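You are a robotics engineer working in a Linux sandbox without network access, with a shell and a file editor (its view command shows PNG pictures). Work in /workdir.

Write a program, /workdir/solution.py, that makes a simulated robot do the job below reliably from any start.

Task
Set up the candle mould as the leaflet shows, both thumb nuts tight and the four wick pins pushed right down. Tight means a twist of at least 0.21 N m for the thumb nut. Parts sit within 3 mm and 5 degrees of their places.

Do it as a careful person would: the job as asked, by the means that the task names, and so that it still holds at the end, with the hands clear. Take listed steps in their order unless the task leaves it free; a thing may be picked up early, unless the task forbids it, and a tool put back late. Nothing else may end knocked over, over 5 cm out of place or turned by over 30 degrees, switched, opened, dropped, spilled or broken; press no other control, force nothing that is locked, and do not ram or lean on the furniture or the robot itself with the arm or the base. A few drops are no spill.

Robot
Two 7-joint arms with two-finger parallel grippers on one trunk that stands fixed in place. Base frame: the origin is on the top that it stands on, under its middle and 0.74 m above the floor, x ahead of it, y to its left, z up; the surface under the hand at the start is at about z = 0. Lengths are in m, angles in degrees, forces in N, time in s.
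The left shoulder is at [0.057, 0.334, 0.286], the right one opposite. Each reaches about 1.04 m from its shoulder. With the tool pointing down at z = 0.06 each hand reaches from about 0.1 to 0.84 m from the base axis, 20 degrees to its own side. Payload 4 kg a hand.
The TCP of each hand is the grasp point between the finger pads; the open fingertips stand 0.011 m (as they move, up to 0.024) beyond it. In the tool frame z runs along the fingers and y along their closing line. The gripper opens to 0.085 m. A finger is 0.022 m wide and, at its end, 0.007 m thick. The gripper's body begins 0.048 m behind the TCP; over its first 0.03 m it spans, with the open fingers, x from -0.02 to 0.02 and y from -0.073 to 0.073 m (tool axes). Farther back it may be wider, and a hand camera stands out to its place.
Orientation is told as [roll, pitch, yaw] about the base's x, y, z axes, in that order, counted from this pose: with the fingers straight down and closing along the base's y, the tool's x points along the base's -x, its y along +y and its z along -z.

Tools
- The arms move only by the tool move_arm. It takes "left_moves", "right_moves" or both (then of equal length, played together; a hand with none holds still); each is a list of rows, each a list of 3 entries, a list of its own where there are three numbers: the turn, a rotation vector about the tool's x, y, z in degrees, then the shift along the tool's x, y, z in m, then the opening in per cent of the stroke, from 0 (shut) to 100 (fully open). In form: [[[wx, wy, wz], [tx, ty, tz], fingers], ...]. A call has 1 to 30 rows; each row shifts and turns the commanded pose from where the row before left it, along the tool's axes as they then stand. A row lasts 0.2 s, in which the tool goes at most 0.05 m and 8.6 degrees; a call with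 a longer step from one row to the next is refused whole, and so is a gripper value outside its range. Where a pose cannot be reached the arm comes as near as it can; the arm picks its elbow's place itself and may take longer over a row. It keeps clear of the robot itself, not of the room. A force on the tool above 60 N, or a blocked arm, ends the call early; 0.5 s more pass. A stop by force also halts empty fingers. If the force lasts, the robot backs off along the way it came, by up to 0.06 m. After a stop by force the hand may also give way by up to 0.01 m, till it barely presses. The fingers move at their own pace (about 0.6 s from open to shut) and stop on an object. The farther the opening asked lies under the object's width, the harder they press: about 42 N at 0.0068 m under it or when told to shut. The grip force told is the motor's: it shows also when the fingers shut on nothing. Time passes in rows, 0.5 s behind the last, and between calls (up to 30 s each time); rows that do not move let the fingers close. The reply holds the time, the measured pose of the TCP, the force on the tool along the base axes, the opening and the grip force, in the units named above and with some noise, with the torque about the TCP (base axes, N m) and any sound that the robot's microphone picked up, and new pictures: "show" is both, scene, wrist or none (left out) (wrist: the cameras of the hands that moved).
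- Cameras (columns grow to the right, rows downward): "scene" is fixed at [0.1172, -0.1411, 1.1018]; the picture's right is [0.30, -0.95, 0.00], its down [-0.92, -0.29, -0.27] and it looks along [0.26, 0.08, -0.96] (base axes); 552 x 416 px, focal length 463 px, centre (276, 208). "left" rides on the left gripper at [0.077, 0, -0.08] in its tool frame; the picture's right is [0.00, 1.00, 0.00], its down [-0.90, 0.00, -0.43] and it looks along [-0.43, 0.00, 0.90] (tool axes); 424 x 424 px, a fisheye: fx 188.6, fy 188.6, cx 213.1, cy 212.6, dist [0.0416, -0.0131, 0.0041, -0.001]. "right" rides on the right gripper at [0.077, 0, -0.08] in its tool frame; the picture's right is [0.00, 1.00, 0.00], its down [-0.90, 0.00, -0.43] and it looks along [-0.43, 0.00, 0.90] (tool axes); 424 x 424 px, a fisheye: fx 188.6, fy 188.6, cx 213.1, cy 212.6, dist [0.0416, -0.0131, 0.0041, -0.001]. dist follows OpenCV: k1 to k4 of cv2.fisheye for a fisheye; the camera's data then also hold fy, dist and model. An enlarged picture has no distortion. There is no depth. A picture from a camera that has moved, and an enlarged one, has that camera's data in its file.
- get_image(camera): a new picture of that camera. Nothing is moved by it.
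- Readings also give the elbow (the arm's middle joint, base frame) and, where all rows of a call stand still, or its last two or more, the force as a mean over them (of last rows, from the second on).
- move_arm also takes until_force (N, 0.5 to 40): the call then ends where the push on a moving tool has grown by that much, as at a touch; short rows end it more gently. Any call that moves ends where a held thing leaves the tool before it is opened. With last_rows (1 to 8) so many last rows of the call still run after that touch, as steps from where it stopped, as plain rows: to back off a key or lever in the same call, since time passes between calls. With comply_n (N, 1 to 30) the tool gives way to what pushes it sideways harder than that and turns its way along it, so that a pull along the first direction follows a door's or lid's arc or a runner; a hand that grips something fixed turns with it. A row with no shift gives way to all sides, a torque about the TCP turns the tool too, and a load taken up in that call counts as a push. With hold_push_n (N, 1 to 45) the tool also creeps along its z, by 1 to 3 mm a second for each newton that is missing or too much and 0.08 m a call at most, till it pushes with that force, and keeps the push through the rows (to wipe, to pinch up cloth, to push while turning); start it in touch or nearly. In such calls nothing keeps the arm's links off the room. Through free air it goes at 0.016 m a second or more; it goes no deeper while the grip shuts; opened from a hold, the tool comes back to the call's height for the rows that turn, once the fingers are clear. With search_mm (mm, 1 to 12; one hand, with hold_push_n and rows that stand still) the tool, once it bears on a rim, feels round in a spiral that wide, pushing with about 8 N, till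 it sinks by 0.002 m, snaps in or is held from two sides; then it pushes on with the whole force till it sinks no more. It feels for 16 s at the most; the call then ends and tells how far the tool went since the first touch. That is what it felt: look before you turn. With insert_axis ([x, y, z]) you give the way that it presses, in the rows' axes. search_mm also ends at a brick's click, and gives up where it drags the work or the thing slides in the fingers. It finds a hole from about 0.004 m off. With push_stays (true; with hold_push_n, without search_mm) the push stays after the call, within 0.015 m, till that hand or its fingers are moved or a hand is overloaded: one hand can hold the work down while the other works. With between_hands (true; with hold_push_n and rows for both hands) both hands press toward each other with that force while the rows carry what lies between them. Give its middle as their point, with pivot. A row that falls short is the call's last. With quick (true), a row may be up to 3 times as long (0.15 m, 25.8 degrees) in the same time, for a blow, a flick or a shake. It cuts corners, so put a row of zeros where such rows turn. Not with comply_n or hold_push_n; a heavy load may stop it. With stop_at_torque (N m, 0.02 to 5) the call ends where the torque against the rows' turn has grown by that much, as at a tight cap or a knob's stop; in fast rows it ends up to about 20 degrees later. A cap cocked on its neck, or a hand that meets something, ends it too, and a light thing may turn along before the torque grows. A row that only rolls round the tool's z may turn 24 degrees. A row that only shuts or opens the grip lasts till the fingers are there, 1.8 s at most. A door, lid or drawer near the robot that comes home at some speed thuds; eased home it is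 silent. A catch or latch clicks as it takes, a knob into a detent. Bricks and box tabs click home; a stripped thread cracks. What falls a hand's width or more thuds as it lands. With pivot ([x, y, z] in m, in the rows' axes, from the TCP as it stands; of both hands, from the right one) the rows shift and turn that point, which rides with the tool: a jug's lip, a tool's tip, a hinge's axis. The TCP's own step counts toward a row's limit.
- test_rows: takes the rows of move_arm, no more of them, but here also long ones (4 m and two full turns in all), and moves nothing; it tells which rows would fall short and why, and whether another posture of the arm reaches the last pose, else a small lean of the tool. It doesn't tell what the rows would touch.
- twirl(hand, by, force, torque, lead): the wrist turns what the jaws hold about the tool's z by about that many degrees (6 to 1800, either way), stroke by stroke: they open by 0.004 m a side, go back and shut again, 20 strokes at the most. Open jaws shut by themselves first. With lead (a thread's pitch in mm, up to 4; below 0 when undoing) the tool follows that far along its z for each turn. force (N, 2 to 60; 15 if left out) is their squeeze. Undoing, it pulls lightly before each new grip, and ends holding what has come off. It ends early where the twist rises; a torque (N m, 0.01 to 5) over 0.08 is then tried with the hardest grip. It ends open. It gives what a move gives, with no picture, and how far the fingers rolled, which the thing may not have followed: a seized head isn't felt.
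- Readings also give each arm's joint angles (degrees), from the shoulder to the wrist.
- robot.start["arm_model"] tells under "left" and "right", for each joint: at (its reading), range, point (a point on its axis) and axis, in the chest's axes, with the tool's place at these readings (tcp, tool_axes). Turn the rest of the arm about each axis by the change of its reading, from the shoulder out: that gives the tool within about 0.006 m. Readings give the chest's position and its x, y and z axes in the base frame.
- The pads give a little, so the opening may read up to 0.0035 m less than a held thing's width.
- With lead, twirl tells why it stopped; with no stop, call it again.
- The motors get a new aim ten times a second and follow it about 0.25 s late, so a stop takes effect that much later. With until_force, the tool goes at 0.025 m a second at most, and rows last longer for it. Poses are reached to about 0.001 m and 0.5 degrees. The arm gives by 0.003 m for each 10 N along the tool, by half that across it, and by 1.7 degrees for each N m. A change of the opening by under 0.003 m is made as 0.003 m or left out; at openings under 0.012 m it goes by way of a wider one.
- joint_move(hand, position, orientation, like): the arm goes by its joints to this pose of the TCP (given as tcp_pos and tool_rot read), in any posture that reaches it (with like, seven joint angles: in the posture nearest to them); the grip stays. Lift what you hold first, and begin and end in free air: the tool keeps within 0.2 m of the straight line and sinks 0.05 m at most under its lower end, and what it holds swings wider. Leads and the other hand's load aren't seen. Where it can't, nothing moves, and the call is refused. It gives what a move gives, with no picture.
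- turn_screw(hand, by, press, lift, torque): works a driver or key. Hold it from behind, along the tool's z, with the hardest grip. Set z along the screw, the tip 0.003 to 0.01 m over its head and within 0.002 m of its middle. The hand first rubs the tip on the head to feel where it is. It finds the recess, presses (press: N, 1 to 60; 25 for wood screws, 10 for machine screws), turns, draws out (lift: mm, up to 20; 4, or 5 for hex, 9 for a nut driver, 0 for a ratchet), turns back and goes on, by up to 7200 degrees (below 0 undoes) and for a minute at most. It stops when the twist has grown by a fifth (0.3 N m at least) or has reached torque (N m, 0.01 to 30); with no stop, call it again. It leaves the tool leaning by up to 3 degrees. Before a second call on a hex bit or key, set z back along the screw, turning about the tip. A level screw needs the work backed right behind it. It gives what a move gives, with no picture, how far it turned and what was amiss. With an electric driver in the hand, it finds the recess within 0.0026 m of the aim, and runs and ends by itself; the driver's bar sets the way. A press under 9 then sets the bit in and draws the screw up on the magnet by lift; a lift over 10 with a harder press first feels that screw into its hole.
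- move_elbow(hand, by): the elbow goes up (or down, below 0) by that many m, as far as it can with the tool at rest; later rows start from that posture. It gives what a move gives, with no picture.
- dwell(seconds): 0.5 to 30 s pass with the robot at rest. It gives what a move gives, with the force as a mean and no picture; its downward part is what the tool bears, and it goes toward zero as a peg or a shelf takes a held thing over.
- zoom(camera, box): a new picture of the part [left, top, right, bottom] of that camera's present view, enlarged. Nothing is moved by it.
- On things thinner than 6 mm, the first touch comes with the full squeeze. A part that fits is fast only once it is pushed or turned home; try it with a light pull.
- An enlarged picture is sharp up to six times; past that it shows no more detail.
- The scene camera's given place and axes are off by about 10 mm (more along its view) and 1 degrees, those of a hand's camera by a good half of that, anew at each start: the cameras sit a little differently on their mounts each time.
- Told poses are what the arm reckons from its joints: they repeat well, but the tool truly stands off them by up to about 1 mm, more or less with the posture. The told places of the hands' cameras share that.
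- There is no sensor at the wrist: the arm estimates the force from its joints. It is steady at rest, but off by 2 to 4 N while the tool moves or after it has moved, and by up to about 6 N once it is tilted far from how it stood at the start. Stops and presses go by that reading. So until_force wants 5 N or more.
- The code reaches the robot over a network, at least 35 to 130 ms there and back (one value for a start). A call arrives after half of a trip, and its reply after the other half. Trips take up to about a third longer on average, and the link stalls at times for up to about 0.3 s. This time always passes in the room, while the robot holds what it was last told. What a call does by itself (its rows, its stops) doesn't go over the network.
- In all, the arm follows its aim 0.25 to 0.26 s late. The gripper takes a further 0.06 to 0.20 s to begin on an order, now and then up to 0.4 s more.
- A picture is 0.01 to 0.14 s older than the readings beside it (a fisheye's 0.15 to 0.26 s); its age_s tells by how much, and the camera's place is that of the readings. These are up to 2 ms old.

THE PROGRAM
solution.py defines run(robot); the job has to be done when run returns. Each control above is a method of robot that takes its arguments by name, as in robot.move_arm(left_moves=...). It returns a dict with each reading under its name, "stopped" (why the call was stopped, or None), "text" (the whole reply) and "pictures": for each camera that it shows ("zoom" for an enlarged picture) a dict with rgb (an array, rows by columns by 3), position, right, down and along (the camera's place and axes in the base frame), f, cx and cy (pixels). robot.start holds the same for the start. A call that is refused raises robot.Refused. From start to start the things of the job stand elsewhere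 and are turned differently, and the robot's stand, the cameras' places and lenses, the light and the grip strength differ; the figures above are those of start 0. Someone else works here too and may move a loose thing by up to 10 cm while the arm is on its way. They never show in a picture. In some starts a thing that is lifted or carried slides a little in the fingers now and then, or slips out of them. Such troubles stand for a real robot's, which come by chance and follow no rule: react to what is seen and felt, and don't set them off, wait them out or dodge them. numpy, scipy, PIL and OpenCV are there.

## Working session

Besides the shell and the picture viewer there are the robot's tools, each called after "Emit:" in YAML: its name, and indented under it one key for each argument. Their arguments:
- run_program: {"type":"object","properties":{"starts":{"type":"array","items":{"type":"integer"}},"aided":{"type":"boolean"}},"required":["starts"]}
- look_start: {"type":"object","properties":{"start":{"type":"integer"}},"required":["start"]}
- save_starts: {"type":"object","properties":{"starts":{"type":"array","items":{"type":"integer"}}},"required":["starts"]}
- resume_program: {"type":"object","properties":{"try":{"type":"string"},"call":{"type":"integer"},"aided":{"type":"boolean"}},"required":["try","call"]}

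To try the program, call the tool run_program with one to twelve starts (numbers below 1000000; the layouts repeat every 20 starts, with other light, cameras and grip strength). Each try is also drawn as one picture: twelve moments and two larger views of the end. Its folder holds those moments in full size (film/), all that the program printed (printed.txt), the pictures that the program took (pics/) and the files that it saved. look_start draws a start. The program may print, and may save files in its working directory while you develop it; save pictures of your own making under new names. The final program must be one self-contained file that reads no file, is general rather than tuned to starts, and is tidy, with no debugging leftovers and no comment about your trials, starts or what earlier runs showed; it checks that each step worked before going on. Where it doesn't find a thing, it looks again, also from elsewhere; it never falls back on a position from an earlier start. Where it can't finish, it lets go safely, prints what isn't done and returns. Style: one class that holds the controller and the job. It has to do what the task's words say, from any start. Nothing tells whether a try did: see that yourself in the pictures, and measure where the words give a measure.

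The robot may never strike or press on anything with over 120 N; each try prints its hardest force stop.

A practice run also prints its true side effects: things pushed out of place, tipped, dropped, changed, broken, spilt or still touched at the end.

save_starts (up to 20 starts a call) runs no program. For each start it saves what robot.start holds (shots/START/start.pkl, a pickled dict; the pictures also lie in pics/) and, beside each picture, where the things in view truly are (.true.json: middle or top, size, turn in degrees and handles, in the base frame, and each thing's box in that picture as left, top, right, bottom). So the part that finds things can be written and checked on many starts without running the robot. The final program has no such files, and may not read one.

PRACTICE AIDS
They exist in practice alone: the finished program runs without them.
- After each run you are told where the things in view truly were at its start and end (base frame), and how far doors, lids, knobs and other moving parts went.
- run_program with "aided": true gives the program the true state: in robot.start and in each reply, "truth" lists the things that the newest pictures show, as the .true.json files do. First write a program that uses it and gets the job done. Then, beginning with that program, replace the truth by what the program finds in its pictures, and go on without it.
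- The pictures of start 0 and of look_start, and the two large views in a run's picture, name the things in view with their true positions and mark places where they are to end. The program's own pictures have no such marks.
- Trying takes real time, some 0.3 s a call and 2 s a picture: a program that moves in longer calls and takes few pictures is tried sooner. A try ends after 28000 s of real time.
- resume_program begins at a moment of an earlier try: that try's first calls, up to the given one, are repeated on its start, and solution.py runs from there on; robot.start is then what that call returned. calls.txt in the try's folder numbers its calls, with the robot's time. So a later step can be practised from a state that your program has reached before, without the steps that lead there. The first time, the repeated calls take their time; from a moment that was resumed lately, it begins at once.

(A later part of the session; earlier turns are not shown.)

```bash
cd /workdir && cat src/c_control.py
```

```text
# ----------------------------------------------------------------- the job

# Clearances in mm with their costs: from measured things, and from the generous outlines of the rest.
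MARGINS = ((14, 0.0), (9, 1.0), (6, 2.5), (4, 5.0), (2, 12.0))
CLUTTER_MARGINS = ((12, 0.0), (6, 1.0), (2, 2.5), (-2, 5.0), (-6, 9.0), (-10, 15.0), (-16, 25.0))
WRIST = 0.31
MAST = (-0.05, 0.0)
SAFE_HEIGHT = 0.2
FINGER_ROOM = 6
NUT_TORQUES = (0.34, 0.34, 0.3, 0.27, 0.24, 0.22)
THREAD_PITCH = 1.25
PIN_PUSH = 45
TRIES = 14
STILL = np.zeros((2, 3))
# Places that a hand may pass through on its way: how far out from its shoulder, and how high (m).
STOPS = (*product((0.4, 0.27, 0.52), (0.32, 0.42)), (0.15, 0.43))
# Places to look from: the arm's side, then how far ahead and to the left of the mould's guide bar (m).
STATIONS = ((-1, -0.06, -0.42), (1, -0.06, 0.4), (1, -0.22, 0.15), (-1, -0.22, -0.15), (1, -0.3, 0.42),
            (1, -0.1, 0.08), (1, 0.04, 0.26), (-1, 0.02, -0.22), (-1, -0.3, -0.36), (1, -0.34, 0.0), (-1, -0.3, -0.05))

# The parts in the leaflet's order, all in mm: their places along the mould, the height of their feet
# there, how far above that they first meet the mould, how far they are tried in from there, by how much
# they may miss and still slide in, and the aim's likely errors (along, across and in degrees).
SEATS = {
    'plug': Bag(places=CELLS, height=12, entry=8, probe=6, play=2.5, scatter=(1.5, 1.5, 0)),
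    'tube': Bag(places=CELLS, height=26, entry=12, probe=6, play=3, scatter=(1.8, 1.5, 0)),
    'plate': Bag(places=(0,), height=111, entry=55.5, probe=8, play=1.5, scatter=(0.9, 0.9, 0.2)),
    'spacer': Bag(places=RODS, height=124, entry=42.5, probe=6, play=1.8, scatter=(1.2, 1.2, 0)),
    'bar': Bag(places=(0,), height=144, entry=22.5, probe=8, play=1.5, scatter=(0.9, 0.9, 0.2)),
    'nut': Bag(places=RODS, height=154, entry=12.5, probe=6, play=1.5, scatter=(1.2, 1.2, 0)),
    'pin': Bag(places=CELLS, height=19, entry=135, probe=11, play=3.2, scatter=(2.2, 1.2, 0)),
}
STEPS = [(kind, place) for kind, seat in SEATS.items() for place in seat.places]
# How far round a part the stand that it comes on may reach, and how high it is at most (m).
STANDS = {'pin': (0.05, 0.07), 'plate': (0.16, 0.02), 'bar': (0.12, 0.02)}


def seat_pose(kind, place):
    return shift(place * MM, 0, SEATS[kind].height * MM)


def mouths(kind):
    """The points of a part that have to find their way on to or into the mould."""
    return np.outer(RODS if kind in LONG else (0,), (MM, 0, 0))


def mast_gap(elbow, tool):
    """How near the forearm comes to the robot's mast."""
    return norm(np.linspace(elbow, apply(tool, (0, 0, -WRIST)), 8)[:, :2] - MAST, axis=1).min()


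def both_ways(angles):
    return sorted({sign * angle for angle in angles for sign in (-1, 1)}, key=abs)


def either_end(thing):
    """The moves that leave a thing as it lies but for which end counts as its foot."""
    return [np.eye(4)] + [upside_down(thing.kind)] * (thing.kind in REVERSIBLE and lean(thing.pose) > 20)


def grip(width, tips, tilts=(0,), rolls=(0,), aside=0, seats=True, flipped=False, deep=0, yaw=0):
    """A way to hold a part: its width there, the fingertips' height over its foot (or, if flipped, under
    its top), the hand's possible tilts along and across the pads, how far toward the pads' lower corner
    the part's axis lies, and whether the part can be seated when held so."""
    return Bag(width=width, tips=tips, tilts=tilts, rolls=rolls, aside=aside, seats=seats, flipped=flipped,
               deep=deep, yaw=yaw)


def side_grip(width, middle, deep, by_ends=False):
    """A way to lift a lying part: the pads' middle is so far along its axis, and they reach so deep past it."""
    return grip(width, middle - 11, (90,), seats=False, deep=deep, yaw=90 * by_ends)


def grasp_pose(kind, hold, tilt):
    """The tool's pose in the frame of the part that it holds."""
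    start = upside_down(kind) if hold.flipped else np.eye(4)
    height = hold.tips + (11 - hold.aside) * abs(np.sin(tilt * DEG))
    return (start @ shift(z=height * MM) @ spin(0, tilt) @ spin(hold.yaw) @ DOWN
            @ shift(np.sign(tilt) * hold.aside * MM, 0, (hold.deep - fingertip(hold.width)) * MM))


GRIPS = {
    'plug': [grip(33, 15), grip(40, 3, seats=False), grip(40, 3, (15, 30, 45, 60), aside=6, seats=False),
             grip(40, 9, (30, 45, 60), aside=6, seats=False, flipped=True), side_grip(40, 7, 7)],
    'tube': [grip(40, 62, (0, 15, 30)), grip(40, 55, (45, 60, 75), aside=6), side_grip(40, 45, 7)],
    'plate': [grip(54, 2.5, (0, 10, 20, 30), (0, 6))],
    'spacer': [grip(20, 4, (0, 15)), grip(20, 3, (30, 45, 60), aside=3),
               side_grip(20, 10, 4), side_grip(20, 10, 4, by_ends=True)],
    'bar': [grip(20, 1, (0, 10, 20), (0, 7, 14, 21))],
    'nut': [grip(30, 5), grip(30, 2, (15, 30, 45, 60), aside=6, seats=False),
            grip(30, 2, (30, 45, 60), aside=6, seats=False, flipped=True),
            side_grip(30, 10, 6), side_grip(16, 8, 8, by_ends=True)],
    'pin': [grip(14, 138, (0, 15)), grip(14, 135, (60, 75), aside=3), side_grip(14, 145, 3.5),
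            side_grip(3, 110, 2.5), side_grip(3, 70, 2), side_grip(3, 35, 1.5)],
}


# What is raised when a step didn't work, but may on another try.
Trouble = RuntimeError


class MouldSetter:
    """Drives the two arms and does the job."""

    def __init__(self, robot):
        self.robot = robot
        self.now = dict(robot.start)
        self.arms = [self.describe_arm('left', 1), self.describe_arm('right', -1)]
        self.bench = np.eye(4)
        self.leaflet = self.wall = self.base = None
        self.clutter = np.zeros(MAP_SIZE, np.float32)
        self.table = np.zeros(MAP_SIZE, bool)
        self.loose, self.built, self.placed = [], [], None
        self.lost, self.looked_at, self.failed = [], [], []

    # ---------------------------------------------------------- readings

    def call(self, control, **arguments):
        try:
            reply = getattr(self.robot, control)(**arguments)
        except self.robot.Refused as refusal:
            raise Trouble(f'{control} was refused: {refusal}') from None
        self.now.update(reply)
        return reply

    def tool(self, arm):
        roll, pitch, yaw = self.now[arm.name + '_tool_rot']
        return shift(*self.now[arm.name + '_tcp_pos']) @ spin(yaw, pitch, roll) @ DOWN

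    def width(self, arm):
        return self.now[arm.name + '_width'] / MM

    def joints(self, arm):
        return np.radians(self.now[arm.name + '_joint angles'])

    # -------------------------------------------------------- kinematics

    def describe_arm(self, name, side):
        model, lens = self.now['arm_model'][name], self.now['pictures'][name]
        arm = Bag(name=name, side=side, parked=False, held=None, plan=None, opening=85.0,
                  lens=Bag(f=lens['f'], centre=np.array([lens['cx'], lens['cy']]) - 0.5, dist=lens['dist']),
                  at=np.radians(model['at']), limits=np.radians(model['range']),
                  points=np.array(model['point']) + self.now['chest position'],
                  axes=unit(np.array(model['axis'])))
        arm.cross = np.cross(np.eye(3), arm.axes[:, None])
        arm.tool = self.tool(arm)
        arm.mount = inv(arm.tool) @ camera_pose(lens)
        return arm

    @staticmethod
    def forward(arm, joints):
        """The tool's pose, and a point on each joint's axis with that axis."""
        angles = (joints - arm.at)[:, None, None]
        turns = np.eye(3) + np.sin(angles) * arm.cross + (1 - np.cos(angles)) * arm.cross @ arm.cross
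        rotation, place = np.eye(3), np.zeros(3)
        points, axes = np.zeros((7, 3)), np.zeros((7, 3))
        for k in range(7):
            points[k], axes[k] = rotation @ arm.points[k] + place, rotation @ arm.axes[k]
            rotation = rotation @ turns[k]
            place = points[k] - rotation @ arm.points[k]
        return frame(rotation, place) @ arm.tool, points, axes

    def posture(self, arm, pose):
        """Elbow-up joint angles for the pose, or None where it isn't well within reach."""
        def angle(start, end, axis):
            return np.arctan2(np.cross(start, end) @ axis, start @ end)

        upper, fore = 0.421, 0.314
        wrist = apply(pose, (0, 0, -WRIST))
        aim = wrist - arm.points[1]
        if not 0.255 < norm(aim) < 0.722:
            return None
        for _ in range(3):
            reach = min(norm(aim), upper + fore - MM)
            rise = np.arccos((upper ** 2 + reach ** 2 - fore ** 2) / (2 * upper * reach))
            bend = np.arccos((reach ** 2 - upper ** 2 - fore ** 2) / (2 * upper * fore))
            joints = np.array([np.arctan2(aim[1], aim[0]) * arm.axes[0, 2],
                               np.arccos(unit(aim)[2]) - rise, 0, bend, 0, 0, 0])
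            straight, points, axes = self.forward(arm, joints)
            aim = aim + wrist - apply(straight, (0, 0, -WRIST))
        hinge = unit(np.cross(straight[:3, 2], pose[:3, 2]))
        joints[4:6] = angle(axes[5], hinge, axes[4]), angle(straight[:3, 2], pose[:3, 2], hinge)
        bent, _, axes = self.forward(arm, joints)
        joints[6] = angle(bent[:3, 0], pose[:3, 0], axes[6])
        spare = np.array([10, 5, 0, 2, 60, 3, 8]) * DEG
        free = ((joints > arm.limits[:, 0] + spare) & (joints < arm.limits[:, 1] - spare)).all()
        return joints if free and mast_gap(points[3], pose) > 0.1 else None

    # ---------------------------------------------------------- the room

    def assembly(self):
        """The shapes of the mould as far as it is built, in the base's frame."""
        return group('base') + [(SHAPES[kind], seat_pose(kind, place)) for kind, place in self.built]

    def scene(self):
        """Every known part that rests somewhere, with its pose."""
        parts = bodies(self.loose)
        if self.base is not None:
            parts += [(form, self.base @ place) for form, place in self.assembly()]
        return parts

    @contextmanager
    def leaving_out(self, things):
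        """Treats these loose things as gone for a while."""
        loose = self.loose
        self.loose = [thing for thing in loose if all(thing is not other for other in things)]
        try:
            yield
        finally:
            self.loose = loose

    def stand(self):
        """Outlines of the robot's own mast and of the feet of its arms."""
        def post(x, y, radius, top):
            return np.vstack([circle(x, z, radius)[::4, :3] for z in (0, top)]) * MM + (0, y * MM, 0)

        feet = [post(*arm.points[0, :2] / MM, 50, 350) for arm in self.arms]
        block = corners(shape((174, 50, 111)), shift(-0.013))
        return feet + [block, post(0, 0, 50, 35), post(-5, 0, 20, 900), post(-65, 0, 45, 900)]

    def height_map(self, goal=None):
        """Heights of all measured things, but for the rod that a part is to go on at the goal."""
        heights = np.zeros(MAP_SIZE, np.float32)
        parts = [(form, pose) for form, pose in self.scene()
                 if goal is None or form is not SHAPES['rod'] or apart(pose, goal) > MM]
        for points in self.stand() + [body_points(form, pose) for form, pose in parts]:
            raise_map(heights, points, points[:, 2].max())
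        if self.leaflet is not None:
            back, side, _ = np.moveaxis(apply(inv(self.leaflet), MAP_POINTS) / MM, 2, 0)
            heights = np.maximum(heights, (abs(side) < 214) * np.clip((back + 3) * 1.85, 0, 272) * MM)
        if self.wall is not None:
            heights[apply(inv(self.wall), MAP_POINTS)[..., 0] > -0.015] = 2.0
        return heights.astype(np.float32)

    @staticmethod
    def hover(pose, hang=0.0):
        """The pose lifted till the fingers, or a load that hangs so far below, pass over the parts."""
        return at_height(pose, max(pose[2, 3] + 0.03, SAFE_HEIGHT + max(hang, 0.025)))

    def way_is_free(self, arm, start, end, points, heights):
        """Tells whether the points, which ride on the tool, pass over the heights in a joint move."""
        pose, chain, _ = self.forward(arm, start)
        least_gap, way = min(0.085, mast_gap(chain[3], pose) - 0.01), np.linspace(start, end, 34)[1:-1]
        for joints in way.reshape(4, 8, 7).swapaxes(0, 1).reshape(-1, 7)[::-1]:
            pose, chain, _ = self.forward(arm, joints)
            if not is_clear(heights, apply(pose, points)) or mast_gap(chain[3], pose) < least_gap:
                return False
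        return True

    def route(self, arm, goal, detour):
        """The fewest postures by way of which the arm gets freely to the goal; a detour has one at least."""
        start, end = self.joints(arm), self.posture(arm, goal)
        if end is None:
            raise Trouble(f'a pose is out of reach of the {arm.name} arm')
        stops = []
        for (out, height), part in product(STOPS, (0.5, 0, 1, 0.25, 0.75)):
            stops.append(self.posture(arm, shift(arm.points[1, 0] + out, arm.points[1, 1], height) @ spin(180) @ DOWN))
            stops[-1][[0, 6]] = (start + part * (end - start))[[0, 6]]
        lifts = [self.posture(arm, shift(z=rise) @ pose) for rise in (0.06, 0.12) for pose in (self.tool(arm), goal)]
        stops += [joints for joints in lifts if joints is not None]
        stops.sort(key=lambda joints: np.random.rand() if detour else norm(joints - start) + norm(joints - end))
        heights, points = self.height_map(), hand_points(self.width(arm))[::3]
        if arm.held:
            points = np.vstack([points, body_points(SHAPES[arm.held.kind], arm.held.in_hand)])
        for margin, clutter_margin in ((14, 14), (4, 4), (2, -16), (-6, -40)):
            grown = np.maximum(widen(heights, margin), widen(self.clutter, clutter_margin))
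            unreached, routes = dict(enumerate(stops)), [[start]]
            for route in routes:
                if len(route) > detour and self.way_is_free(arm, route[-1], end, points, grown):
                    return route[1:] + [end]
                for k, joints in list(unreached.items()):
                    if self.way_is_free(arm, route[-1], joints, points, grown):
                        routes.append(route + [unreached.pop(k)])
        raise Trouble(f'there is no free way for the {arm.name} arm')

    # ------------------------------------------------------------ motion

    def check_grip(self, arm):
        """Notes where the held part has gone if it has slipped out: perhaps on to its seat."""
        thing, tool = arm.held, self.tool(arm)
        if thing and (self.width(arm) < max(thing.width - 6, 0.8) or 'left the tool' in (self.now['stopped'] or '')):
            arm.held = None
            if arm.plan.spot is None and apart(tool, arm.plan.put.tool) < 0.04:
                self.placed = thing.kind
            self.lost.append((thing.kind, at_height(tool, 0.012)))
            raise Trouble(f'the {thing.kind} has slipped out')

    def send(self, arm, rows, **options):
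        """Plays rows of turn and shift; returns why they were stopped, or None."""
        rows = [[np.degrees(turning).tolist(), list(map(float, way)), arm.opening / 0.85]
                for turning, way in rows]
        for first in range(0, len(rows), 30):
            reply = self.call('move_arm', **{arm.name + '_moves': rows[first:first + 30]}, **options)
            self.check_grip(arm)
            if reply['stopped']:
                return reply['stopped']
        return None

    def move(self, arm, goal, step=0.04, rest=2, **options):
        """Goes straight to the goal, reckoned from the measured pose, and lets the arm settle."""
        change = inv(self.tool(arm)) @ goal
        turning = twist(change)
        count = int(max(norm(change[:3, 3]) / step, norm(turning) / 0.13)) + 1
        rows = [(turning / count, turn(-turning * k / count) @ change[:3, 3] / count) for k in range(count)]
        return self.send(arm, rows + [STILL] * rest, **options)

    def feel(self, arm, goal, force=9, step=0.005):
        """Goes slowly toward the goal and stops at a touch; returns how far it stays short (mm)."""
        self.move(arm, goal, step, until_force=force)
        return norm(self.tool(arm)[:3, 3] - goal[:3, 3]) / MM

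    def fingers(self, arm, opening):
        arm.opening = float(np.clip(opening, 0, 85))
        self.send(arm, [STILL])

    def glide(self, arm, end, goal=None, halvings=3):
        """Moves the joints evenly to the end posture, in pieces where the robot wants that; tells if it could."""
        start = self.joints(arm)
        poses = np.array([self.forward(arm, joints)[0] for joints in np.linspace(start, end, 15)])
        path, goal = poses[:, :3, 3], poses[-1] if goal is None else goal
        bulge = norm(path - np.linspace(path[0], path[-1], 15), axis=1).max()
        if bulge < 0.16 and path[:, 2].min() > path[[0, -1], 2].min() - 0.04:
            orientation = Rotation.from_matrix((goal @ DOWN)[:3, :3]).as_euler('xyz', degrees=True)
            with suppress(self.robot.Refused):
                self.now.update(self.robot.joint_move(hand=arm.name, position=goal[:3, 3].tolist(),
                                                      orientation=orientation.tolist(), like=np.degrees(end).tolist()))
                arm.parked = False
                self.check_grip(arm)
                if self.now['stopped']:
                    raise Trouble(f'the {arm.name} arm was stopped on its way')
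                return True
        return halvings > 0 and self.glide(arm, (start + end) / 2, None, halvings - 1) \
            and self.glide(arm, end, goal, halvings - 1)

    def swing(self, arm, goal):
        """Goes by the joints to a pose in free air."""
        for detour in (False, True):
            *stops, end = self.route(arm, goal, detour)
            if all(self.glide(arm, joints) for joints in stops) and self.glide(arm, end, goal):
                return self.call('dwell', seconds=0.5)
        raise Trouble(f'the {arm.name} arm refuses the way')

    def park(self, arm):
        """Turns the arm aside, along the wall and high above the table; where it can't, draws it in."""
        shoulder = shift(*arm.points[1, :2], 0.42)
        if not arm.parked:
            try:
                self.swing(arm, shoulder @ frame(self.bench[:3, :3]) @ shift(y=0.26 * arm.side) @ spin(180) @ DOWN)
                arm.parked = True
            except Trouble:
                self.swing(arm, shoulder @ shift(0.15, 0, 0.01) @ spin(180) @ DOWN)

    def travel(self, arm, goal):
        self.park(self.arms[arm is self.arms[0]])
        self.swing(arm, goal)

    def go_over(self, place, views=()):
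        """Brings an open hand upright over this place, for a view unlike the given ones; returns its arm."""
        heights, options = widen(np.maximum(self.height_map(), self.clutter), 12), []
        for arm, yaw, tilt in product(self.arms, range(0, 360, 30), (0, -20, -40)):
            pose = self.hover(shift(*place[:2]) @ spin(yaw, tilt) @ DOWN)
            low, high = self.posture(arm, shift(z=-0.04) @ pose), self.posture(arm, pose)
            if low is not None and high is not None and is_clear(heights, apply(pose, hand_points(85))):
                cost = abs(high - self.joints(arm)).max() + abs(high[6]) + arm.parked - tilt
                cost += sum(max(0, 0.12 - apart(pose @ arm.mount, view.pose)) * 200 for view in views)
                options.append((cost, arm, pose))
        if not options:
            raise Trouble('no hand can get over a place')
        _, arm, pose = min(options, key=lambda option: option[0])
        self.travel(arm, pose)
        self.fingers(arm, 85)
        return arm

    def rise(self, arm):
        """Lifts the hand straight up to where it can travel."""
        here = self.tool(arm)
        hang = here[2, 3] - underside(arm.held.kind, here @ arm.held.in_hand) if arm.held else 0
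        if here[2, 3] < SAFE_HEIGHT + max(hang, 0.025) - 0.005:
            self.move(arm, shift(z=0.02) @ here, step=0.01, rest=0)
            self.move(arm, self.hover(here, hang), step=0.03, rest=0)

    # ----------------------------------------------------------- looking

    def view(self, arm, box=None):
        """The hand camera's whole picture, or an enlarged one of the box."""
        if box is None:
            picture = self.robot.get_image(camera=arm.name)['pictures'][arm.name]
        else:
            picture = self.robot.zoom(camera=arm.name, box=box)['pictures']['zoom']
        view = make_view(picture, self.tool(arm) @ arm.mount)
        view.tool, view.boxes = self.tool(arm), finger_boxes(self.width(arm))
        view.dist = arm.lens.dist if box is None else None
        return view

    def zoom(self, arm, points, pad):
        """An enlarged picture of the points and of pad (m) round them."""
        points = np.atleast_2d(points)
        eye = Bag(pose=self.tool(arm) @ arm.mount, **vars(arm.lens))
        pixels = project(eye, points)
        border = pad * eye.f / norm(points - eye.pose[:3, 3], axis=1).min()
        limit = 0.9 * eye.centre.min()
        low = np.clip(pixels.min(0) - border, eye.centre - limit, eye.centre + limit)
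        high = np.clip(pixels.max(0) + border, eye.centre - limit, eye.centre + limit)
        half = np.clip((high - low).max() / 2, 30, 150)
        middle = np.clip((low + high) / 2, eye.centre - limit + half, eye.centre + limit - half)
        return self.view(arm, np.rint([*(middle - half), *(middle + half)]).astype(int).tolist())

    def calibrate(self, arm):
        """Finds how the camera really sits on the hand from its views of the finger pads; tells if it did."""
        shots = []
        for opening in (85, 51):
            self.fingers(arm, opening)
            self.call('dwell', seconds=0.5)
            pads = finger_pads(self.width(arm))
            points = body_points(pads, np.eye(4))
            for side in (-1, 1):
                view = self.zoom(arm, apply(self.tool(arm), points[points[:, 1] * side > 0]), 0.011)
                view.boxes = None
                shots.append((view, pads))
        self.fingers(arm, 85)

        def sights(offset):
            return [sight(view, [(pads, view.tool @ offset)], view.tool @ offset) for view, pads in shots]

        rough = search(sights(np.eye(4)), np.array([16, 16, 28, 0, 0, 0]) * UNITS, np.array([1, 1, 2, 1, 1, 1]) * UNITS)
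        fits = []
        for seam in (0, -1.55, 1.55):
            offset = rough @ shift(y=seam * MM)
            for _ in range(2):
                found = fit(sights(offset), np.array([8, 8, 12, 0.7, 0.7, 0.7]) * UNITS, offset)
                offset = offset @ found.change
            fits.append((found.match, offset))
        match, offset = max(fits, key=lambda pair: pair[0])
        if match > 0.6:
            arm.mount = inv(offset) @ arm.mount
        return match > 0.8
```

```bash
cd /workdir && sed -n 1,360p src/d_job.py
```

```text
    def locate(self, arm, thing, span):
        """Measures a loose thing within span (mm) of where it was; tells whether it is there."""
        form, long = SHAPES[thing.kind], thing.kind in LONG
        points, pivot = body_points(form, thing.pose), thing.pose if long else hub(thing)
        reach = 0.025 if is_racked(thing) else 0.2
        views = [self.zoom(arm, points[norm(points - pivot[:3, 3], axis=1) < reach], span * MM)]
        if long:
            views += [self.zoom(arm, apply(thing.pose, np.array([(0, 0, 0.01), (x, 0, 0.01)])), 0.03)
                      for x in (-0.12, 0.12)]
        sigmas = (5, 5, 2, 3, 1, 3) if long else (5, 5, *np.minimum(leeway(thing), (1.5, 2, 2, 8)))
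        spans = (span, span, 0, 0, 0, span / 5 if long else sigmas[5] / 2)
        with self.leaving_out([thing]):
            found = measure(views, [(form, inv(pivot) @ thing.pose)], pivot, sigmas, spans, self.scene())
        if found.match < 0.5 or found.count < 15:
            return False
        if is_racked(thing):
            thing.pose = shift(*found.pose[:2, 3], thing.pose[2, 3]) @ spin(heading(thing.pose))
        else:
            thing.pose = found.pose @ inv(pivot) @ thing.pose
        return True

    def locate_base(self, arm, spots):
        """Measures the mould, with closer looks at the spots (its own mm)."""
        screens = bodies(self.loose)
        if arm.held:
            screens.append((SHAPES[arm.held.kind], self.tool(arm) @ arm.held.in_hand))
        views = [self.zoom(arm, corners(SHAPES['base'], self.base), 0.005)]
        views += [self.zoom(arm, apply(self.base, np.array(spot) * MM), 0.035) for spot in spots]
        level = shift(*self.base[:2, 3]) @ spin(heading(self.base))
        found = measure(views, self.assembly(), level, (5, 5, 0.3, 0.002, 0.002, 2), (7, 7, 0, 0, 0, 1.5), screens)
        if found.match < 0.33 or found.count < 60:
            self.lost.append(('base', self.base))
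            raise Trouble('the mould is not where it was')
        self.base = found.pose

    def look_in_hand(self, arm):
        """Measures how the held part sits between the fingers, searching ever wider if it has slid."""
        thing, tool = arm.held, self.tool(arm)
        form, pose = SHAPES[thing.kind], tool @ thing.in_hand
        points = body_points(form, pose)
        if thing.kind in LONG:
            points = points[apply(inv(tool), points)[:, 0] > -0.06]
        views = [self.zoom(arm, points, 0.008)]
        pivot = tool @ shift(z=(fingertip(thing.width) - 8) * MM)
        sigmas, searches = (3, 0.3, 3, 0.5, 3, 0.4), (None, (3, 0, 4, 0, 3, 0), (8, 0, 14, 0, 14, 0))
        if thing.kind == 'pin':
            pivot, sigmas, searches = pose @ shift(z=PIN_HEAD), (0.1, 0.3, 3, 0.7, 0.01, 0.01), [(0, 0, 6, 1.5, 0, 0)]
        best = Bag(pose=pivot, match=0.35)
        for spans in searches:
            found = measure(views, [(form, inv(pivot) @ pose)], pivot, sigmas, spans, self.scene())
            if found.match > best.match + 0.1 and found.count > 25:
                best = found
            if best.match > 0.75:
                break
        thing.in_hand = inv(tool) @ best.pose @ inv(pivot) @ pose

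    def look_at_tip(self, arm):
        """Measures how a held pin has swung between the pads; tells whether it hung as was thought."""
        head = arm.held.in_hand @ shift(z=PIN_HEAD)
        view = self.zoom(arm, (self.tool(arm) @ arm.held.in_hand)[:3, 3], 0.042)
        swing = pin_swing(view, view.tool @ head)
        arm.held.in_hand = head @ spin(0, swing) @ shift(z=-PIN_HEAD)
        return abs(swing) < 1

    def inspect(self, arm, kind, seat):
        """The pose of a part that has been let go at its seat, though perhaps not yet right down."""
        form, proud = SHAPES[kind], 6 * (kind in ('nut', 'pin'))
        pose = shift(z=proud * MM) @ self.base @ seat
        points = body_points(form, pose)
        views = [self.zoom(arm, points[points[:, 2] > points[:, 2].max() - 0.03], 0.008 + proud * MM)]
        found = measure(views, [(form, np.eye(4))], pose, (1.5, 1.5, 1 + proud, 0.3, 0.3, 0.2),
                        (2, 2, 1.4 * proud, 0, 0, 0), self.scene())
        return found.pose if found.match > 0.5 else None

    # ------------------------------------------------------------ survey

    def chart(self, arm):
        tiles = [self.view(arm, [left, top, left + 140, top + 140]) for top in (25, 135) for left in (20, 142, 264)]
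        limbs = []
        for other in self.arms:
            pose, points, _ = self.forward(other, self.joints(other))
            chain = [points[1] * (1, 1, 0), points[1], points[3], apply(pose, (0, 0, -WRIST))]
            chain += [pose[:3, 3]] * (other is not arm)
            limbs += [point for ends in zip(chain, chain[1:]) for point in np.linspace(*ends, 12)]
        return make_chart(self.view(arm), tiles, limbs)

    def tour(self, charts, stations):
        """Adds a chart from high above each station, or from as near as the arm gets, and yields after each."""
        for side, ahead, left in stations:
            arm, wanted = self.arms[side < 0], at_height(self.bench @ shift(ahead, left), 0.42)
            way = self.home(arm)[:3, 3] - wanted[:3, 3]
            poses = (shift(*(way * part)) @ wanted @ spin(yaw * side) @ DOWN
                     for part, yaw in product(np.arange(0, 1, 0.1), (45, 90, 0, 135, -45)))
            pose = next((pose for pose in poses if self.posture(arm, pose) is not None), None)
            if pose is not None and not arm.held and all(apart(pose, chart.whole.tool) > 0.06 for chart in charts):
                with suppress(Trouble):
                    self.travel(arm, pose)
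                    self.fingers(arm, 85)
                    charts.append(self.chart(arm))
                    yield

    @staticmethod
    def home(arm):
        return shift(0.25, 0.19 * arm.side, 0.42) @ spin(0, -10) @ DOWN

    def first_look(self):
        """Raises both hands, calibrates their cameras and finds how the bench lies before the robot."""
        for arm in self.arms:
            self.move(arm, self.home(arm), rest=0)
        for arm in self.arms:
            for yaw in (0, 40, 80):
                self.swing(arm, self.home(arm) @ spin(-yaw * arm.side))
                if self.calibrate(arm):
                    break
        charts = [self.chart(arm) for arm in self.arms]
        for kind, behind in (('bar', 0.0), ('base', 0.1)):
            for thing in find_things(charts, kind, 1):
                self.bench = shift(*thing.pose[:2, 3]) @ spin(heading(thing.pose) % 180 - 90) @ shift(behind)
                self.wall = self.bench @ shift(x=0.17)
                return charts
        self.bench = shift(x=0.3)
        return charts

    def missing(self, kind):
        """How many parts of this kind are neither on the mould nor known to lie loose."""
        kinds = [other for other, _ in self.built] + [self.placed] + [thing.kind for thing in self.loose]
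        return len(SEATS[kind].places) - kinds.count(kind)

    def survey(self):
        """Looks from one place after another till the mould and all its parts are found, and maps the rest."""
        charts = self.first_look()
        for _ in self.tour(charts, STATIONS):
            if len(charts) > 3 and (self.base is not None or self.find_base(charts)):
                self.take_stock(charts)
                for kind in filter(self.missing, SEATS) if len(charts) > 4 else ():
                    if kind not in LONG and self.examine(kind, self.suspects(charts, kind, True)):
                        self.take_stock(charts)
                if not any(map(self.missing, SEATS)):
                    break
        if self.base is None:
            raise Trouble('the base is not to be seen')

    def find_base(self, charts):
        bases = find_things(charts, 'base', 1)
        if self.built:
            bases = [confirm(charts, Bag(kind='base', pose=pose, contrast=1), self.assembly(), ())
                     for pose in [self.base] + [base.pose @ spin(yaw) for base in bases for yaw in (0, 180)]]
            bases = [base for base in bases if base.match > 0.45]
        if bases:
            pose = max(bases, key=lambda base: base.match).pose
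            self.base = pose @ spin(180 * (self.base is not None and pose[:3, 0] @ self.base[:3, 0] < 0))
        return bool(bases)

    def find_missing(self, charts, kind):
        self.loose += find_things(charts, kind, self.missing(kind), [Bag(kind='base', pose=self.base)] + self.loose)

    def outlines(self):
        leaflet = [] if self.leaflet is None else [(LEAFLET, self.leaflet)]
        return [body_points(form, pose) for form, pose in self.scene() + leaflet] + self.stand()

    def take_stock(self, charts):
        """Finds the parts as they are laid out, the furniture, and what else stands on the table."""
        for kind in filter(self.missing, list(LOOKS)[1:]):
            self.find_missing(charts, kind)
        pins = [thing for thing in self.loose if thing.kind == 'pin']
        pins = [pin for pin in pins if in_rack(pin, pins)]
        if self.leaflet is None and len(pins) > 1:
            self.leaflet, self.wall = find_furniture(charts, pins)
            self.bench[:3, :3] = self.wall[:3, :3]
        self.clutter, self.table = clutter_heights(charts, self.outlines())
        for thing in [Bag(kind='base', pose=self.base)] + self.loose:
            radius, top = STANDS.get(thing.kind, (0.17 if thing.kind == 'base' else 0.05, 1))
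            self.table |= around(thing.pose, radius)
            np.minimum(self.clutter, top, out=self.clutter, where=around(thing.pose, radius))

    def suspects(self, charts, kind, anywhere):
        """Places that may hold a missing part: first by its colour, then new blobs; as a rule on the table only."""
        blobs = (clutter_heights(charts, self.outlines())[0] > 0) & (widen(self.clutter, 6) == 0)
        heights = range(LOOKS[kind].height, 0, -24 if kind == 'pin' and self.built else -200)
        things = [thing for height in heights for thing in round_candidates(charts, kind, height * MM)]
        places = [thing.pose[:3, 3] for thing in sorted(things, key=lambda thing: -thing.contrast)
                  if thing.contrast > (0.33 if anywhere else 0.5) * LOOKS[kind].full]
        if kind == 'pin' and not self.built:
            pins = [hub(thing) @ frame(self.bench[:3, :3]) for thing in self.loose if thing.kind == kind]
            places = [apply(pin, (0, side * 0.039, 0)) for pin in pins for side in (-1, 1)] + places
        table = widen(np.float32(self.table), -10) > 0
        places = [place for place in places + blob_places(charts, kind, blobs)
                  if anywhere or table[tuple(map_cells(place))]]
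        return sorted(places, key=lambda place: not table[tuple(map_cells(place))])

    def make_out(self, kind, place, floor):
        """The part that is at this place, or None; one that lies askew is looked at from three sides."""
        views = [self.zoom(self.go_over(place), place, 0.07 if kind == 'tube' else 0.055)]
        screens = [(form, pose) for form, pose in self.scene() if form is not SHAPES['base']]
        thing = identify(views[0], kind, place, floor, screens)
        if thing and thing.askew:
            for _ in range(2):
                arm = self.go_over(hub(thing)[:3, 3], views)
                views.append(self.zoom(arm, body_points(SHAPES[kind], thing.pose), 0.025))
            return thing if triangulate(views, thing, screens) else None
        return thing

    def examine(self, kind, places):
        """Looks closely at a few of the places for missing parts, and notes them however they lie."""
        heights, looks, before = self.height_map(), 0, len(self.loose)
        taken = [hub(Bag(kind=kind, pose=pose)) for form, pose in self.scene() if form is SHAPES[kind]]
        for place in places:
            spot = shift(*place)
            if looks == 3 or not self.missing(kind):
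                break
            if heights[tuple(map_cells(place))] > 0.15 or any(apart(spot, pose) < 0.016 for pose in taken):
                continue
            if any(other == kind and norm((place - old) * (1, 1, 0.5)) < 0.016 for other, old in self.looked_at):
                continue
            self.looked_at.append((kind, place))
            with suppress(Trouble):
                thing = self.make_out(kind, place, np.median(heights[around(spot, 0.012)]))
                looks += 1
                if thing and all(norm((hub(thing) - pose)[:3, 3]) > 0.011 for pose in taken):
                    self.loose.append(thing)
                    taken.append(hub(thing))
                    self.clutter[around(hub(thing), 0.025)] = 0
        return len(self.loose) > before

    def seek(self, kind, near):
        """Looks for the mould or for a missing part, first where it was last and then ever farther off."""
        charts, self.looked_at = [], []
        if kind not in (*LONG, 'base') and self.examine(kind, [near[:3, 3]]):
            return
        stations = sorted(STATIONS, key=lambda station: apart(self.bench @ shift(*station[1:]), near))
        for _ in self.tour(charts, stations):
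            if len(charts) > 1:
                if kind in LONG:
                    self.find_missing(charts, kind)
                elif kind != 'base':
                    self.examine(kind, self.suspects(charts[-6:], kind, len(charts) > 5))
                if self.find_base(charts) if kind == 'base' else not self.missing(kind):
                    return

    # ---------------------------------------------------------- planning

    def ladders(self, without=(), goal=None):
        """Maps of the obstacles, ever less grown, each with the cost of needing it."""
        with self.leaving_out(without):
            return [[(widen(heights, margin), cost) for margin, cost in margins]
                    for heights, margins in ((self.height_map(goal), MARGINS), (self.clutter, CLUTTER_MARGINS))]

    def reaches(self, kind, pose, grasp, hold, ladders, rolls):
        """The ways in which the arms can hold a part at this pose; each has a cost."""
        opened = np.vstack([hand_points(hold.width), hand_points(hold.width + 2 * FINGER_ROOM)])
        middle, ways = shift(z=SHAPES[kind].size[2] / 2 * MM), []
        for yaw, roll in product(range(0, 360, 180 if kind in LONG else 10), both_ways(rolls)):
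            turned = spin(yaw) @ middle @ spin(0, 0, roll) @ inv(middle)
            tool = pose @ turned @ grasp
            if not all(is_clear(ladder[-1][0], apply(tool, opened[::9])) for ladder in ladders):
                continue
            above = self.hover(tool, tool[2, 3] - underside(kind, pose))
            postures = [(arm, self.posture(arm, tool), self.posture(arm, above)) for arm in self.arms]
            postures = [(arm, low, high) for arm, low, high in postures
                        if low is not None and high is not None and abs(high - low).max() < 1.5]
            points = apply(tool, opened if postures else opened[:1])
            squeeze = sum(next((cost for grown, cost in ladder if is_clear(grown, points)), np.inf)
                          for ladder in ladders)
            for arm, low, high in postures if squeeze < np.inf else ():
                repeats = sum(arm is other and apart(tool, tried) < 0.03 and norm(twist(inv(tool) @ tried)) < 0.4
                              for other, tried in self.failed)
                ways.append(Bag(arm=arm, turned=turned, tool=tool, above=above, joints=high,
                                cost=squeeze + abs(roll) / 4 + 10 * repeats + 2 * (abs(low[6]) > 2.6)))
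        return ways

    def can_pick(self, thing, limit=np.inf):
        """Tells whether some grip gets at the thing for less than this cost."""
        ladders, kind = self.ladders([thing]), thing.kind
        return any(way.cost < limit for ends in either_end(thing) for hold in GRIPS[kind]
                   for tilt in both_ways(hold.tilts) for way in
                   self.reaches(kind, thing.pose @ ends, grasp_pose(kind, hold, tilt), hold, ladders, hold.rolls))

    def plan(self, things, goal, seating):
        """The best way to bring one of the things to the goal pose, or None."""
        kind, best = things[0].kind, None
        around_goal = self.ladders(things * (len(things) == 1), goal)
        choices = [(thing, ends, ladders) for thing in things for ladders in [self.ladders([thing])]
                   for ends in either_end(thing)]
        holds = [(tilt, hold) for hold in GRIPS[kind] if hold.seats or not seating for tilt in both_ways(hold.tilts)]
        for tilt, hold in sorted(holds, key=lambda pair: abs(pair[0])):
            if best and best.cost < abs(tilt) / 5 + 2 * (tilt != best.tilt):
                continue
            grasp = grasp_pose(kind, hold, tilt)
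            puts = self.reaches(kind, goal, grasp, hold, around_goal, (0,))
            for thing, ends, ladders in choices if puts else ():
                for pick in self.reaches(kind, thing.pose @ ends, grasp, hold, ladders, hold.rolls):
                    arm = pick.arm
                    approach = abs(pick.joints - self.joints(arm)).max() / 3 + 0.7 * arm.parked
                    for put in (put for put in puts if put.arm is arm):
                        cost = abs(tilt) / 5 + pick.cost + put.cost + approach + abs(put.joints - pick.joints).max() / 3
                        cost += abs(put.joints[6]) * (kind == 'nut')
                        if best is None or cost < best.cost:
                            best = Bag(cost=cost, arm=arm, thing=thing, hold=hold, tilt=tilt, grasp=grasp, pick=pick,
                                       turned=ends @ pick.turned, put=put, spot=None if seating else goal)
        return best

    def open_spots(self, kind, rests, near, shun):
        """Well spread poses on open table for a part, the nearest to the poses near first."""
        heights = widen(np.maximum(self.height_map(), self.clutter), 26 if kind in LONG else 45)
        for pose, size in [(self.base, (380, 200, 1))] + [(hub(thing), (260, 260, 1)) for thing in shun]:
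            raise_map(heights, corners(shape(size), pose), 1)
        spots = [at_height(self.bench @ shift(x, y), 0) @ rest
                 for rest, x, y in product(rests, np.arange(-0.32, 0.1, 0.04), np.arange(-0.5, 0.5, 0.04))]
        spots = [spot for spot in spots for outline in [body_points(SHAPES[kind], spot)[::5]]
                 if outline[:, 0].min() > 0.1 and is_clear(heights, outline * (1, 1, 0))]
        chosen = []
        for spot in sorted(spots, key=lambda spot: sum(apart(spot, pose) for pose in near)):
            if all(apart(spot, other) > 0.07 or norm(twist(inv(spot) @ other)) > 1 for other in chosen):
                chosen.append(spot)
        return chosen[:14]

    def plan_by_table(self, thing, seat, shun=()):
        """A way to set the thing down where the next grip brings it on toward its seat, or None.

        A part that cannot be stood up in one go is laid on its side first.
        """
        kind, plans = thing.kind, []
        upright = [spin(yaw) for yaw in (90, 45, 135, 0)] if kind in LONG else [np.eye(4)]
        lying = [] if kind in LONG else [pose for pose in lying_poses(kind, 90) if lean(pose) < 100]
        for rests in [upright] * (kind != 'pin' and lean(thing.pose) < 135) + [lying]:
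            for spot in self.open_spots(kind, rests, (seat, thing.pose), shun):
                seating = rests is upright or kind == 'pin'
                with self.leaving_out([thing]):
                    onward = self.plan([Bag(kind=kind, pose=spot)], seat if seating else shift(*spot[:2, 3]), seating)
                plan = onward and onward.pick.cost < 4 and self.plan([thing], spot, False)
                if plan:
                    plan.cost += onward.cost + 5
                    plans.append(plan)
                if len(plans) == 3:
                    break
            if plans:
                return min(plans, key=lambda plan: plan.cost)
        return None

    def plan_room(self, thing):
        """A way to move the loose neighbour that shuts the thing in, or None."""
        def distance(other):
            return norm((body_points(SHAPES[other.kind], other.pose) - hub(thing)[:3, 3])[:, :2], axis=1).min()

        for other in sorted((other for other in self.loose if other is not thing and other.kind != 'pin'), key=distance)[:3]:
            with self.leaving_out([other]):
                helps = self.can_pick(thing)
            plan = helps and self.plan_by_table(other, self.base @ seat_pose(other.kind, 0), [thing])
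            if plan:
                return plan
        return None

    def choose(self, things, seat):
        """The best plan toward the seat: straight there, by way of the table, or by making room first."""
        plans = [self.plan(things, seat, True)]
        for thing in things:
            if not any(plan and plan.cost < 14 + 10 * (plan.spot is not None) for plan in plans):
                plans.append(self.plan_by_table(thing, seat) if self.can_pick(thing) else None)
        for thing in things:
```

```bash
cd /workdir && sed -n 361,700p src/d_job.py
```

```text
            if not any(plans):
                plans.append(self.plan_room(thing))
        if not any(plans):
            raise Trouble(f'no {things[0].kind} can be reached')
        return min(filter(None, plans), key=lambda plan: plan.cost)

    # ---------------------------------------------------------- handling

    def busy_arm(self):
        return next((arm for arm in self.arms if arm.held), None)

    @contextmanager
    def trying(self, arm, way):
        """Makes later plans shun this way of reaching unless what is done with it works."""
        self.failed.append((arm, way.tool))
        yield
        self.failed.pop()

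    def close_in(self, plan):
        """Brings the open fingers round the planned thing, measuring it on the way, and grips it."""
        arm, thing, hold = plan.arm, plan.thing, plan.hold
        tips = apply(plan.pick.tool, hand_points(hold.width))[:, 2].min()
        over = max(body_points(SHAPES[thing.kind], thing.pose)[:, 2].max() - tips, 0) + 0.014
        for span, height in ((12, over), (5, 0)):
            if not self.locate(arm, thing, span):
                self.loose = [other for other in self.loose if other is not thing]
                self.lost.append((thing.kind, hub(thing)))
                raise Trouble(f'the {thing.kind} is not where it was')
            goal = shift(z=height) @ thing.pose @ plan.turned @ plan.grasp
            if height:
                self.move(arm, at_height(goal, self.tool(arm)[2, 3]), rest=0)
            if self.feel(arm, goal, step=0.01 if height else 0.005) > 3:
                raise Trouble(f'the hand cannot get at the {thing.kind}')
        self.fingers(arm, 0)
        if abs(self.width(arm) - hold.width) > min(4, hold.width - 0.8):
            self.fingers(arm, hold.width + 2 * FINGER_ROOM)
            raise Trouble(f'the {thing.kind} is not gripped properly')

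    def fetch(self, plan):
        """Picks the planned thing up."""
        arm, thing = plan.arm, plan.thing
        with self.trying(arm, plan.pick):
            self.fingers(arm, plan.hold.width + 2 * FINGER_ROOM)
            self.travel(arm, self.hover(plan.pick.tool))
            self.close_in(plan)
        thing.in_hand, thing.width = inv(plan.grasp), self.width(arm)
        thing.in_hand[::2, 3] = (inv(self.tool(arm)) @ thing.pose @ plan.turned)[::2, 3]
        self.loose = [other for other in self.loose if other is not thing]
        arm.held, arm.plan = thing, plan
        self.rise(arm)

    def holding(self, arm, pose, height=0.0):
        """The tool's pose that holds the part height (mm) above this pose."""
        return shift(z=height * MM) @ pose @ inv(arm.held.in_hand)

    def offsets(self, arm, pose):
        """How far the held part's mouths are from where this pose would put them (mm)."""
        points = mouths(arm.held.kind)
        return (apply(self.tool(arm) @ arm.held.in_hand, points) - apply(pose, points)) / MM

    def release(self, arm):
        thing, arm.held = arm.held, None
        self.fingers(arm, thing.width + 2 * FINGER_ROOM - 2)

    def set_down(self, arm, spot):
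        """Puts the held part down in this pose and withdraws the hand."""
        thing, tool = arm.held, self.holding(arm, spot)
        self.travel(arm, self.hover(tool, tool[2, 3] - underside(thing.kind, spot)))
        self.look_in_hand(arm)
        self.feel(arm, self.holding(arm, spot, 8), step=0.01)
        self.feel(arm, self.holding(arm, spot, -4), 6, 0.003)
        thing.pose = shift(*self.offsets(arm, spot).mean(0)[:2] * MM) @ spot
        thing.askew = thing.askew and underside(thing.kind, spot) > 0.002
        self.release(arm)
        self.loose.append(thing)
        self.rise(arm)

    def take(self, kind, seat):
        """Gets a part of this kind into a grip that can seat it; returns the arm that holds it."""
        arm = self.busy_arm()
        if arm:
            plan = arm.plan
            puts = self.reaches(kind, seat, plan.grasp, plan.hold, self.ladders(goal=seat), (0,)) * (plan.spot is None)
            plan.put = min((put for put in puts if put.arm is arm), key=lambda put: put.cost, default=None)
            if plan.put and plan.put.cost < 30:
                return arm
            self.put_back(arm)
        for _ in range(6):
            things = [thing for thing in self.loose if thing.kind == kind]
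            if not things:
                self.lost.append((kind, self.base))
                raise Trouble(f'no {kind} is to be seen')
            on_mould = [thing for thing in things if overlaps(thing, Bag(kind='base', pose=self.base))]
            plan = self.choose(on_mould[:1] or things, seat)
            self.carry_out(plan)
            if plan.spot is None:
                return plan.arm
        raise Trouble(f'the {kind} cannot be gripped for its seat')

    def carry_out(self, plan):
        """Fetches the planned thing, and sets it down again if it is bound for the table."""
        self.fetch(plan)
        if plan.spot is not None:
            with self.trying(plan.arm, plan.put):
                self.set_down(plan.arm, plan.spot @ plan.put.turned)

    def put_back(self, arm):
        self.set_down(arm, arm.held.pose @ arm.plan.turned)

    def look_ahead(self):
        """Moves parts to open places if the stack that is to grow on the base would shut them in."""
        for thing in [thing for thing in self.loose if thing.kind in ('plate', 'spacer', 'bar', 'nut')]:
            built, self.built = self.built, STEPS[:STEPS.index((thing.kind, SEATS[thing.kind].places[0]))]
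            with self.leaving_out([other for other in self.loose if other.kind in dict(self.built)]):
                shut_in, self.built = not self.can_pick(thing, 9), built
            plan = shut_in and not self.busy_arm() and self.plan_by_table(thing, self.base @ seat_pose(thing.kind, 0))
            if plan:
                self.carry_out(plan)

    # ----------------------------------------------------------- fitting

    def aim(self, arm, seat):
        """Brings the held part over its seat and measures both."""
        kind, entry, above = arm.held.kind, SEATS[arm.held.kind].entry, arm.plan.put.above
        if kind in LONG:
            poses = [shift(*(self.base[:3, 1] * side + (0, 0, 0.02))) @ above for side in (-0.1, 0.1)]
            heights, hand = widen(np.maximum(self.height_map(), self.clutter), 14), hand_points(self.width(arm))
            poses = [pose for pose in poses if self.posture(arm, pose) is not None and is_clear(heights, apply(pose, hand))]
            self.travel(arm, min(poses, key=lambda pose: apart(pose, self.tool(arm)), default=above))
            self.look_in_hand(arm)
            self.locate_base(arm, [(x, 0, 150) for x in RODS])
            self.move(arm, self.holding(arm, self.base @ seat, entry + 30))
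        else:
            spots = [seat[:3, 3] / MM + (0, 0, entry)]
            self.travel(arm, above)
            self.look_in_hand(arm)
            self.locate_base(arm, spots)
            if self.offsets(arm, self.base @ seat)[0, 2] > entry + 60:
                self.feel(arm, self.holding(arm, self.base @ seat, entry + 30), step=0.01)
                self.locate_base(arm, spots)

    def line_up(self, arm, goal, height):
        """Holds the part just above its way in, as exactly as the arm can."""
        for _ in range(3 * (arm.held.kind == 'pin')):
            self.move(arm, self.holding(arm, goal, height + 42), step=0.02)
            if self.look_at_tip(arm):
                break
        self.feel(arm, self.holding(arm, goal, height + 5))
        self.look_in_hand(arm)
        for _ in range(4):
            self.feel(arm, self.holding(arm, goal, height))
            if norm(self.offsets(arm, goal)[:, :2], axis=1).max() < 0.5:
                return

    def engage(self, arm, seat):
        """Starts the held part on its seat, shifting it after each miss; returns the pose that let it in."""
        kind, goal = arm.held.kind, self.base @ seat
        entry, play, probe = SEATS[kind].entry, SEATS[kind].play, SEATS[kind].probe
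        errors = np.random.default_rng().standard_t(5, (400, 3)) * SEATS[kind].scatter
        guesses = [goal @ shift(x * MM, y * MM) @ spin(yaw) for x, y, yaw in errors]
        places = np.array([apply(guess, mouths(kind))[:, :2] for guess in guesses])
        belief = np.ones(len(guesses))

        def chance(tried):
            return (1 + np.tanh((play - norm(places - tried, axis=2) / MM) / 0.6)) / 2

        for _ in range(9):
            self.line_up(arm, goal, entry + 3)
            tried = chance(apply(self.tool(arm) @ arm.held.in_hand, mouths(kind))[:, :2])
            for force in (7,) if kind in LONG else (7, 11):
                if self.feel(arm, self.holding(arm, goal, entry - probe), force, 0.003) < 1.5:
                    break
            self.look_in_hand(arm)
            depths = entry - self.offsets(arm, goal)[:, 2]
            inside = depths > probe - 2.5
            if inside.all():
                return goal
            belief *= np.where(inside, tried, 1 - tried).prod(1) + 0.01
            goal = guesses[np.argmax([belief @ chance(place).prod(1) for place in places])]
            self.move(arm, shift(z=(depths.max() + 6) * MM) @ self.tool(arm), step=0.005, rest=0)
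        raise Trouble(f'the {kind} does not go in')

    def lower(self, arm, goal, height):
        """Slides the engaged part down till it rests within height (mm) of the goal, working it if it sticks."""
        kind = arm.held.kind
        for attempt in range(4):
            if attempt > 1:
                path = [(0, 0, 0)] + [(np.cos(k) * attempt / 2, np.sin(k) * attempt / 2, -3) for k in range(8)] + [(0, 0, -3)]
                self.send(arm, [((0, 0, 0), way * MM @ self.tool(arm)[:3, :3]) for way in np.diff(path, axis=0)])
            self.feel(arm, self.holding(arm, goal, -5), 12 if attempt else 7, 0.004)
            self.look_in_hand(arm)
            heights = self.offsets(arm, goal)[:, 2]
            if heights.max() < height:
                return
            if np.ptp(heights) > 5:
                self.feel(arm, self.holding(arm, goal, heights.max() + 2), 14)
        if self.feel(arm, self.holding(arm, goal, SEATS[kind].entry + 8), 14) > 5:
            self.release(arm)
        raise Trouble(f'the {kind} sticks above its seat')

    def twirl(self, arm, by, torque=NUT_TORQUES[0]):
        """Turns the nut between the fingers; tells whether it withstood the torque from the start."""
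        reply = self.call('twirl', hand=arm.name, by=by, force=20, torque=torque, lead=np.sign(by) * THREAD_PITCH)
        arm.opening = self.width(arm)
        return 'torque asked' in reply['text'] and abs(reply['fingers rolled']) < 30

    def tighten(self, arm, seat):
        """Runs the nut that sits on its rod down till it is tight, backing it off if it binds on the way.

        If the fingers slide on a nut that is down, it has had all they can give: less is asked to prove that.
        """
        hold, tight, torques = GRIPS['nut'][0], False, list(NUT_TORQUES)
        self.fingers(arm, hold.width + 2 * FINGER_ROOM + 2)
        for _ in range(12):
            pose = self.inspect(arm, 'nut', seat)
            if pose is None:
                break
            height = (inv(self.base @ seat) @ pose)[2, 3] / MM
            if tight and height < 2.5:
                return
            goal = shift(*pose[:3, 3]) @ spin(heading(self.tool(arm) @ DOWN)) @ grasp_pose('nut', hold, 0)
            if self.feel(arm, goal) > 3:
                break
            if tight:
                self.twirl(arm, -240)
            torque = torques.pop(0) if height < 1 and len(torques) > 1 else torques[0]
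            tight = self.twirl(arm, float(np.clip(360 * (height + 2) / THREAD_PITCH, 360, 1800)), torque)
        raise Trouble('the nut does not get tight')

    def press(self, arm, seat):
        """Presses a pin that stands in the mould right down with the shut fingertips."""
        grasp = grasp_pose('pin', grip(0, SHAPES['pin'].size[2]), 0)
        touch = shift(*(self.base @ seat)[:3, 3]) @ spin(heading(self.tool(arm) @ DOWN)) @ grasp
        self.move(arm, shift(z=0.025) @ touch, step=0.01, rest=0)
        self.fingers(arm, 0)
        self.feel(arm, shift(z=-0.008) @ touch, 15, 0.002)
        for _ in range(3):
            self.send(arm, [STILL] * 10, hold_push_n=PIN_PUSH)
            if abs(self.tool(arm)[2, 3] - touch[2, 3]) < 2 * MM:
                return
        raise Trouble('the pin does not go right down')

    def put_on(self, kind, seat):
        """Fetches a part and lets go of it on its seat; returns the arm that did."""
        arm = self.take(kind, self.base @ seat)
        seat = seat @ arm.plan.put.turned
        with self.trying(arm, arm.plan.put):
            self.aim(arm, seat)
        self.placed = kind
        goal = self.engage(arm, seat)
        self.lower(arm, self.base @ seat if kind == 'pin' else goal, {'nut': 8.5, 'pin': 12}.get(kind, 3))
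        if kind == 'nut':
            arm.held = None
            self.twirl(arm, 360)
        else:
            self.release(arm)
        self.rise(arm)
        return arm

    def install(self, kind, place):
        """Fits one part of this kind at this place along the mould (mm), or finishes what a former try began."""
        seat, arm = seat_pose(kind, place), None
        if self.busy_arm() or not self.placed:
            self.placed = None
            arm = self.put_on(kind, seat)
        if arm is None or lean(self.tool(arm) @ DOWN) > 20 or self.inspect(arm, kind, seat) is None:
            arm = self.go_over((self.base @ seat)[:3, 3])
            self.locate_base(arm, [seat[:3, 3] / MM])
            if self.inspect(arm, kind, seat) is None:
                self.placed = None
                self.lost.append((kind, self.base @ seat))
                raise Trouble(f'the {kind} is not on its seat')
        if kind == 'nut':
            self.tighten(arm, seat)
        elif kind == 'pin':
            self.press(arm, seat)
        self.rise(arm)
        self.built.append((kind, place))
        self.placed = None

    # ----------------------------------------------------------- the job

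    def persist(self, step, *arguments):
        """Does a step; after a mishap it lifts the hands, seeks what got lost and tries again."""
        for attempt in range(TRIES):
            try:
                for arm in self.arms * (attempt > 0):
                    self.rise(arm)
                while self.lost:
                    kind, near = self.lost.pop()
                    if kind == 'base' or self.missing(kind):
                        self.seek(kind, near)
                return step(*arguments)
            except Trouble as trouble:
                last = trouble
        raise last

    def withdraw(self):
        """Puts back whatever a hand still holds and turns both arms aside."""
        for arm in self.arms:
            with suppress(Trouble):
                self.rise(arm)
                if arm.held:
                    self.put_back(arm)
        for arm in self.arms:
            with suppress(Trouble):
                self.park(arm)

    def work(self):
        try:
            self.survey()
            for kind, place in STEPS:
                if (kind, place) == ('tube', CELLS[0]):
                    with suppress(Trouble):
                        self.persist(self.look_ahead)
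                self.persist(self.install, kind, place)
        except Exception as trouble:
            left = [kind for kind, _ in STEPS[len(self.built):]]
            print(f'Stopped: {trouble}. Not done:', ', '.join(f'{left.count(kind)} x {kind}' for kind in dict.fromkeys(left)))
        finally:
            self.withdraw()


def run(robot):
    MouldSetter(robot).work()
```

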